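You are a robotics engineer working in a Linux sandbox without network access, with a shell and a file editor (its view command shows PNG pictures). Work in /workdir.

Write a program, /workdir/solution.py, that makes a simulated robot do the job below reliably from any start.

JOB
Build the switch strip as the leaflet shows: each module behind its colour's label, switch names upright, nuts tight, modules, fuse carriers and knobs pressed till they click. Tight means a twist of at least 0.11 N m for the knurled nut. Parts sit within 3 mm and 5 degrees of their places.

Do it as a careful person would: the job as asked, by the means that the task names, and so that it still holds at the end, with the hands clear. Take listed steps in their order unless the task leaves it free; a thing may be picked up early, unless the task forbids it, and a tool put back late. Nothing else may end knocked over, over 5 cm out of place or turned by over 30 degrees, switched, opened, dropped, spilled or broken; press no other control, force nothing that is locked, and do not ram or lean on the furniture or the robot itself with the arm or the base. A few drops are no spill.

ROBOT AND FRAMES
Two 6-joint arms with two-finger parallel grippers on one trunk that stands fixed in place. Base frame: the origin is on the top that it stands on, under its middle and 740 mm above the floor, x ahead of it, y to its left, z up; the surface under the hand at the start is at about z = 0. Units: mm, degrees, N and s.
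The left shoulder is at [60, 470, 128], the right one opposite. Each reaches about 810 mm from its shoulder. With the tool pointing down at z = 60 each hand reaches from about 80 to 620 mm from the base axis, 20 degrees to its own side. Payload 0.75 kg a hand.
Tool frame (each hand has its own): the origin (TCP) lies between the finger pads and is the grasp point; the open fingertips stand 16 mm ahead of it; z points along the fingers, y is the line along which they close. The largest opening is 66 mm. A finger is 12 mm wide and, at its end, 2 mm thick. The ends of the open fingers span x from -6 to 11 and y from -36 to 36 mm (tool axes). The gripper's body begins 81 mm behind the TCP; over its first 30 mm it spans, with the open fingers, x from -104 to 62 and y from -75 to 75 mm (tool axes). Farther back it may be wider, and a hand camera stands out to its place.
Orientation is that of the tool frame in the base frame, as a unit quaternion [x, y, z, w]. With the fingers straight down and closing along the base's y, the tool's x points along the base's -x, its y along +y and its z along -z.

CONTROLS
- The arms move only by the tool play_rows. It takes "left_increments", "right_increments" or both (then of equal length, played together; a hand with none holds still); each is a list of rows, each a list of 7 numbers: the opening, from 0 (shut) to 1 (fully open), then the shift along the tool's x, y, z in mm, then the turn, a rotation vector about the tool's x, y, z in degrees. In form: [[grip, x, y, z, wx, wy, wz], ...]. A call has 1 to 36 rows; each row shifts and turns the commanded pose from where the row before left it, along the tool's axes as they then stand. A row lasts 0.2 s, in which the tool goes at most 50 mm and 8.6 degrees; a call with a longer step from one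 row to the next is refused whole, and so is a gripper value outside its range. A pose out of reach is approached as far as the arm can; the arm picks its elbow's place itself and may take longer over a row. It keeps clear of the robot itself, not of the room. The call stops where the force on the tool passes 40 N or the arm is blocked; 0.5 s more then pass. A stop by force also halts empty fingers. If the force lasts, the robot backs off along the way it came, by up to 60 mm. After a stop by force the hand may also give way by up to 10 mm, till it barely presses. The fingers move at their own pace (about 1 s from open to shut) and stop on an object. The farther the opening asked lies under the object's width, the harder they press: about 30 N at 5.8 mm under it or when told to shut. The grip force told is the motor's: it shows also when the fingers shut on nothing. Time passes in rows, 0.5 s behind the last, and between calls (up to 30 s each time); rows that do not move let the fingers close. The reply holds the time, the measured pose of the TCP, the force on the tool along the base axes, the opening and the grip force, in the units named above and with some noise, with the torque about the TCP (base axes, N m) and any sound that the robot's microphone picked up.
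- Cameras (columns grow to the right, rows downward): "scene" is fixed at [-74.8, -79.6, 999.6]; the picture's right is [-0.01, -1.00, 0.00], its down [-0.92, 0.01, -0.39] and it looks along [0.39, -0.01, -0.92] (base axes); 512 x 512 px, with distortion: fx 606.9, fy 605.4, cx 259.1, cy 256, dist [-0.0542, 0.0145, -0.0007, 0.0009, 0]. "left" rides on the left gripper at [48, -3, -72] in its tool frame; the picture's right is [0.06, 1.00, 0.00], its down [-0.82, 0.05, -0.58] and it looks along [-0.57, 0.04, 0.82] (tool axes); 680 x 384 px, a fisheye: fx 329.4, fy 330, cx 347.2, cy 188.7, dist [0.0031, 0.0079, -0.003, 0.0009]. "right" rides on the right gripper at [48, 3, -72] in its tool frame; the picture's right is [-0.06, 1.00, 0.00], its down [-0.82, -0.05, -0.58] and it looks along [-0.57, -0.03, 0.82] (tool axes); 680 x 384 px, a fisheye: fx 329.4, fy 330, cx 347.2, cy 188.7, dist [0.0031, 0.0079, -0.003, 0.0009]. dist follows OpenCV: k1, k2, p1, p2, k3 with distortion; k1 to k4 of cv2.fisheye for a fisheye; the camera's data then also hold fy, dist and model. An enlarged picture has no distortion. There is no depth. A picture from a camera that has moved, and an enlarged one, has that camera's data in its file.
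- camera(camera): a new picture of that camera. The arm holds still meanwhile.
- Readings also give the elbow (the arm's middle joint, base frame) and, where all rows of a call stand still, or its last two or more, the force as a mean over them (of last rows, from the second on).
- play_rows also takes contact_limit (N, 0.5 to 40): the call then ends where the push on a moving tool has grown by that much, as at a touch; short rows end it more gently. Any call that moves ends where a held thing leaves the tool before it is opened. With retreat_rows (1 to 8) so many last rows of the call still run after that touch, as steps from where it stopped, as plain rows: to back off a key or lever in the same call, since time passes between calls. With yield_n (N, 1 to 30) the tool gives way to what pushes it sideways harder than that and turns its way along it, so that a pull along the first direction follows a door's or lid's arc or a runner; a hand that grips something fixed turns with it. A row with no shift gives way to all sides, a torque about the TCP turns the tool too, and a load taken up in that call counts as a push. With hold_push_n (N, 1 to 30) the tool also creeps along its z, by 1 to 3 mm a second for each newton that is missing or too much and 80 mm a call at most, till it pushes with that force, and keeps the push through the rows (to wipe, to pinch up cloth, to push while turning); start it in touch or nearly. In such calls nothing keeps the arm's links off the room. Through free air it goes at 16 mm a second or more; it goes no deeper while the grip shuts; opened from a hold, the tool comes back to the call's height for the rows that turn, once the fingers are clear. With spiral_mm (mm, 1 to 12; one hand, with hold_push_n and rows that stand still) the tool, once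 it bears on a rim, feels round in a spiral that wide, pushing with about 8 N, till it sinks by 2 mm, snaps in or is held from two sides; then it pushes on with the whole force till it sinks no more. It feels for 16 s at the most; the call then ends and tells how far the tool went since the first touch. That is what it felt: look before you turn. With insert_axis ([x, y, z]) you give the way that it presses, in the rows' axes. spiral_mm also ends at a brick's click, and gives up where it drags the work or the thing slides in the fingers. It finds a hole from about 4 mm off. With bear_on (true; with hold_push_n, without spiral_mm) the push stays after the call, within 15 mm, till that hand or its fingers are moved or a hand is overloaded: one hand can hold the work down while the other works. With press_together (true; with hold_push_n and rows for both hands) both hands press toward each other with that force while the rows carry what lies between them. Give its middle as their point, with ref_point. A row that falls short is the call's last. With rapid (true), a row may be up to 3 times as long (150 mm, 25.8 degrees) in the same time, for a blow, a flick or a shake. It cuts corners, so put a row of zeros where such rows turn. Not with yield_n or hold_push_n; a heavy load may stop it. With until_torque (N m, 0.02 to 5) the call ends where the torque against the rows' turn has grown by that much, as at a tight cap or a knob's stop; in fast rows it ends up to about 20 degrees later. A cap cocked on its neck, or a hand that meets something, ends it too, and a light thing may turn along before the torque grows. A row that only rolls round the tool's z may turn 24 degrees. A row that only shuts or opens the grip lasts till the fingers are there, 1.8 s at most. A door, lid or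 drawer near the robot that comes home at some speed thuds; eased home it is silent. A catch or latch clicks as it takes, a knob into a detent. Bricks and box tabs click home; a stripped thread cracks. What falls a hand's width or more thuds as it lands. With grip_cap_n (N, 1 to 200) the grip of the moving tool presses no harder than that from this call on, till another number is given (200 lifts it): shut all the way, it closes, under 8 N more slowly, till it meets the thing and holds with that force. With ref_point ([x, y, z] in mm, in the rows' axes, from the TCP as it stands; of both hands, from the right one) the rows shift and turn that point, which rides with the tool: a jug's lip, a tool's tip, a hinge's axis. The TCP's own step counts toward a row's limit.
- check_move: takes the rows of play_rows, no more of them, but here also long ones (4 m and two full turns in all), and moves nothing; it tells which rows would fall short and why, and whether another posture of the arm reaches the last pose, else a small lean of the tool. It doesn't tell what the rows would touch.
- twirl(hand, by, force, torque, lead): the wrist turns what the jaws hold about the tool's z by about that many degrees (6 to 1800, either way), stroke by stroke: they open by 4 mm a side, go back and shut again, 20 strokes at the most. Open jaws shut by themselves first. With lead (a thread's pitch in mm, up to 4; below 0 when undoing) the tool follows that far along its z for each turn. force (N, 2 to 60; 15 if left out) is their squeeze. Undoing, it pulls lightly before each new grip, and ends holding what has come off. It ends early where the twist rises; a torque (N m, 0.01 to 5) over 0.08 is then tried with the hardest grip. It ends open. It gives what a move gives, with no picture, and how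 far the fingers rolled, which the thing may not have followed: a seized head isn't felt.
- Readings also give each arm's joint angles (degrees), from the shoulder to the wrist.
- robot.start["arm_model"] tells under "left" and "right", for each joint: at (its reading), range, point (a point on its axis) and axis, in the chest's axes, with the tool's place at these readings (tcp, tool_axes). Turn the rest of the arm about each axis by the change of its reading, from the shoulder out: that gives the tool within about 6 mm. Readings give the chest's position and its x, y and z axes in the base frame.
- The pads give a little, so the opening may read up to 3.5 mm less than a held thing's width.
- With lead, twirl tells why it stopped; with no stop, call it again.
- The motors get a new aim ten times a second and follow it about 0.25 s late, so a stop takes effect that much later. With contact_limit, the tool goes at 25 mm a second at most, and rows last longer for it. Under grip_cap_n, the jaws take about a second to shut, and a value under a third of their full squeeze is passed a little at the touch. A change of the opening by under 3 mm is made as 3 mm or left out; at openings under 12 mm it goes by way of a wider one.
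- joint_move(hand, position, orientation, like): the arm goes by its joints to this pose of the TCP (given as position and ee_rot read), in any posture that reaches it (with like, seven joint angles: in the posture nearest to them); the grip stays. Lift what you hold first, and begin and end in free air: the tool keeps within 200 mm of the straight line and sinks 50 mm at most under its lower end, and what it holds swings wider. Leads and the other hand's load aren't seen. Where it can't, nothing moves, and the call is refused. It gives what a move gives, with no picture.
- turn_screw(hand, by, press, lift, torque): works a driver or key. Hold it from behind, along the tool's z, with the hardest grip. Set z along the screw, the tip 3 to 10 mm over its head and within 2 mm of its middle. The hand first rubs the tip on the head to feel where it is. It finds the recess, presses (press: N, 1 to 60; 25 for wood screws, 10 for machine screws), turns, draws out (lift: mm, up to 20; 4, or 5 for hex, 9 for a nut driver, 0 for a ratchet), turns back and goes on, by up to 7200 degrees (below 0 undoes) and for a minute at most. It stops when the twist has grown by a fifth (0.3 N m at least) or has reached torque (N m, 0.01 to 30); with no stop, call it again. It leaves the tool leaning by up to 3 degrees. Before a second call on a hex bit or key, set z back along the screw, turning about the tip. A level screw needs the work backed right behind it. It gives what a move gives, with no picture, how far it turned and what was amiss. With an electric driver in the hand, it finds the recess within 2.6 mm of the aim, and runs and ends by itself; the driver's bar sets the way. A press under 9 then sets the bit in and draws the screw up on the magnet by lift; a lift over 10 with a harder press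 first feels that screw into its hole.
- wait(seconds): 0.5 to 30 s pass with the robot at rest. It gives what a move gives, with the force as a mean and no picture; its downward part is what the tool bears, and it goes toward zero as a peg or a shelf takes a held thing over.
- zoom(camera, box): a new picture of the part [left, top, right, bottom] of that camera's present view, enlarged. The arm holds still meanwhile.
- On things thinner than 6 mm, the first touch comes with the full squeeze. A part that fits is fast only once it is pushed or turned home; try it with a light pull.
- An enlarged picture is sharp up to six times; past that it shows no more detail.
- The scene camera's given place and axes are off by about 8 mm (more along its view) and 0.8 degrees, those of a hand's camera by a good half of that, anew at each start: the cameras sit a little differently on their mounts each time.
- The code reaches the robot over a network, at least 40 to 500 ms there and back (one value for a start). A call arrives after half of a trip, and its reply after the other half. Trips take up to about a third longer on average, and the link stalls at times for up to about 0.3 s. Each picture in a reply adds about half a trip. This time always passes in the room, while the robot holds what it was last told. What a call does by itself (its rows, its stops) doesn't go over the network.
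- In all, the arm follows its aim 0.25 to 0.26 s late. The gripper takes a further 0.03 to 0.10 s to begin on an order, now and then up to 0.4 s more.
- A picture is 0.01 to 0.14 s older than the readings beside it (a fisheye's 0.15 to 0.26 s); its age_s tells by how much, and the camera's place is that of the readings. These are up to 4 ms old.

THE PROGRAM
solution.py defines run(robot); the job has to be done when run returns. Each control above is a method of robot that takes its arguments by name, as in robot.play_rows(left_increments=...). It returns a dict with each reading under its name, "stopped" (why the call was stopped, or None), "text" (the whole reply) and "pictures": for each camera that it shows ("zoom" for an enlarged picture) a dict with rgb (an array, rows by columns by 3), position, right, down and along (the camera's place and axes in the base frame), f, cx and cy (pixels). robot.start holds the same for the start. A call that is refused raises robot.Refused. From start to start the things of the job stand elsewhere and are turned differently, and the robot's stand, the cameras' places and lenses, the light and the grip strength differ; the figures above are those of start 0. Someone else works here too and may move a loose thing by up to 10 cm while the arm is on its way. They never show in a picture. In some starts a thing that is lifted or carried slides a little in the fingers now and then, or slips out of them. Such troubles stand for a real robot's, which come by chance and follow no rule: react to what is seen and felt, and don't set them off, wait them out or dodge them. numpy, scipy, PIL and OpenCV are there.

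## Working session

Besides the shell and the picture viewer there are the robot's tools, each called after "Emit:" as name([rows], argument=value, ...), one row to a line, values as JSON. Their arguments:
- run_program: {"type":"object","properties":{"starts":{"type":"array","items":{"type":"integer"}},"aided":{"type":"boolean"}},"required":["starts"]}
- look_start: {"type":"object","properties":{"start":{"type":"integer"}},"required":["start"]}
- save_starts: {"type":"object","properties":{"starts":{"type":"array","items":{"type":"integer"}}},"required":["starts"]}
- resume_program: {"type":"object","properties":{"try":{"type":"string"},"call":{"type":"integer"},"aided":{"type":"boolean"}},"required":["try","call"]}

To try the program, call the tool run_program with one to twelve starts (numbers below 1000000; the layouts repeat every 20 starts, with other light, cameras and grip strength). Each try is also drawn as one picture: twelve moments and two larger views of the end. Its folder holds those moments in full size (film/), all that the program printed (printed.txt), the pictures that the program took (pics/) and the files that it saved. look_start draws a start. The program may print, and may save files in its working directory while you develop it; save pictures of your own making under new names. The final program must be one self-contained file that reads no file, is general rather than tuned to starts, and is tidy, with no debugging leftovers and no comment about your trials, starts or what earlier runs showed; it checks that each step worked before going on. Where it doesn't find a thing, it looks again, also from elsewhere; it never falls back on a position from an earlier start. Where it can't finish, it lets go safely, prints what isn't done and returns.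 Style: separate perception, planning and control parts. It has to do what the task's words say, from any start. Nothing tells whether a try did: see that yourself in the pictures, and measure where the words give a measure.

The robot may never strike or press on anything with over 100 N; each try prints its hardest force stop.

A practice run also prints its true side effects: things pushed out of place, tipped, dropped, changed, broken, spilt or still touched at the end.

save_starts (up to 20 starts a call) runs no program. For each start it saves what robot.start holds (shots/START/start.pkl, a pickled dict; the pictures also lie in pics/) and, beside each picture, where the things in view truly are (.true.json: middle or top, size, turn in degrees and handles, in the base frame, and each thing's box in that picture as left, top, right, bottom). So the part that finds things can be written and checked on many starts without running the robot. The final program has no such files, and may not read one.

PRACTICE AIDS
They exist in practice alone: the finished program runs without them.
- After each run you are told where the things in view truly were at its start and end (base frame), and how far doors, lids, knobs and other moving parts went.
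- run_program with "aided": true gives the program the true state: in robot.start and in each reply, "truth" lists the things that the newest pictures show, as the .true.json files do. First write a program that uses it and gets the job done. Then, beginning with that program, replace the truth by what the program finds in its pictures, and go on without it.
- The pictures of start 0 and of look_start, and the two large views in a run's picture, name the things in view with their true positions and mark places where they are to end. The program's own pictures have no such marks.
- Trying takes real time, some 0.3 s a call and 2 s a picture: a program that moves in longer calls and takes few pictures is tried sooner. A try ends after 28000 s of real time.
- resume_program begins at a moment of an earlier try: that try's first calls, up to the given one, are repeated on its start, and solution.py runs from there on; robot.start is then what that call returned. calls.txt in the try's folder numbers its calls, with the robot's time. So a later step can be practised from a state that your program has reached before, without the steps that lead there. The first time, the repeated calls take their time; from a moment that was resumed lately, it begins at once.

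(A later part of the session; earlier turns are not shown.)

View /workdir/tmp/m.png

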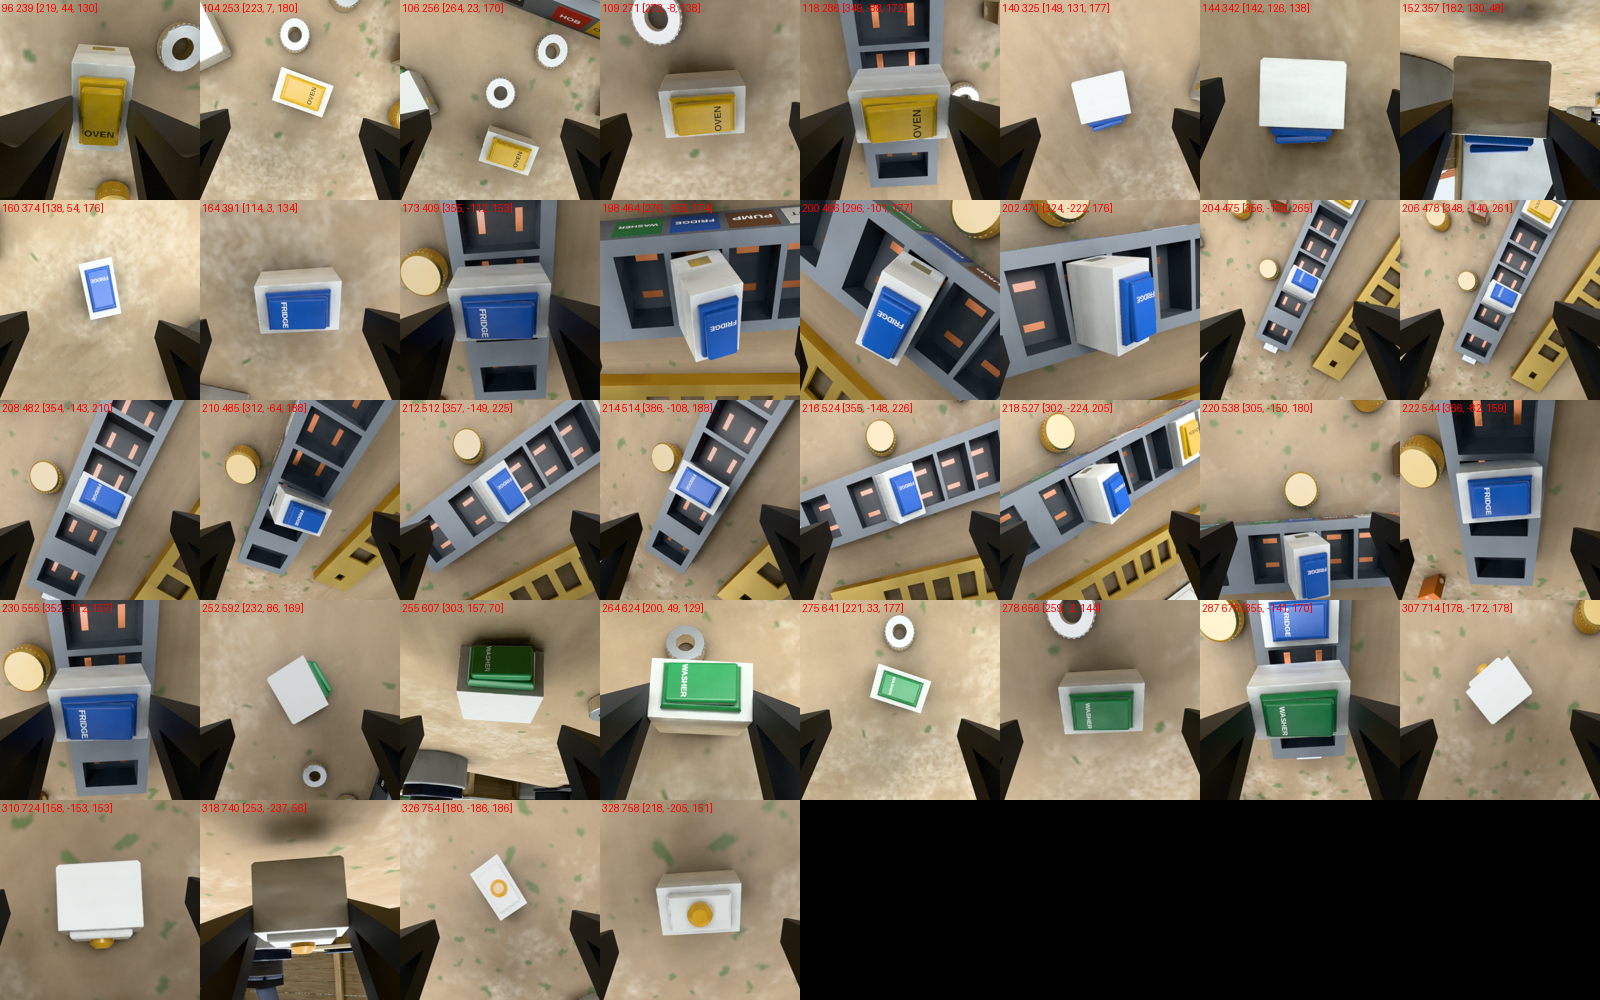

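```bash
cd /workdir && cmp solution.py runs/076_start299/solution.py && echo "solution.py is the file of the last run" && grep -n -E "truth|pickle|open\(|imwrite" solution.py; grep -n "^import\|^from" solution.py
```

```text
solution.py is the file of the last run
10:import contextlib
11:import copy
12:import itertools
13:from dataclasses import dataclass, field
14:from functools import partial
16:import cv2
17:import numpy as np
18:from scipy.optimize import linear_sum_assignment
19:from scipy.spatial import ConvexHull
20:from scipy.spatial.transform import Rotation
```

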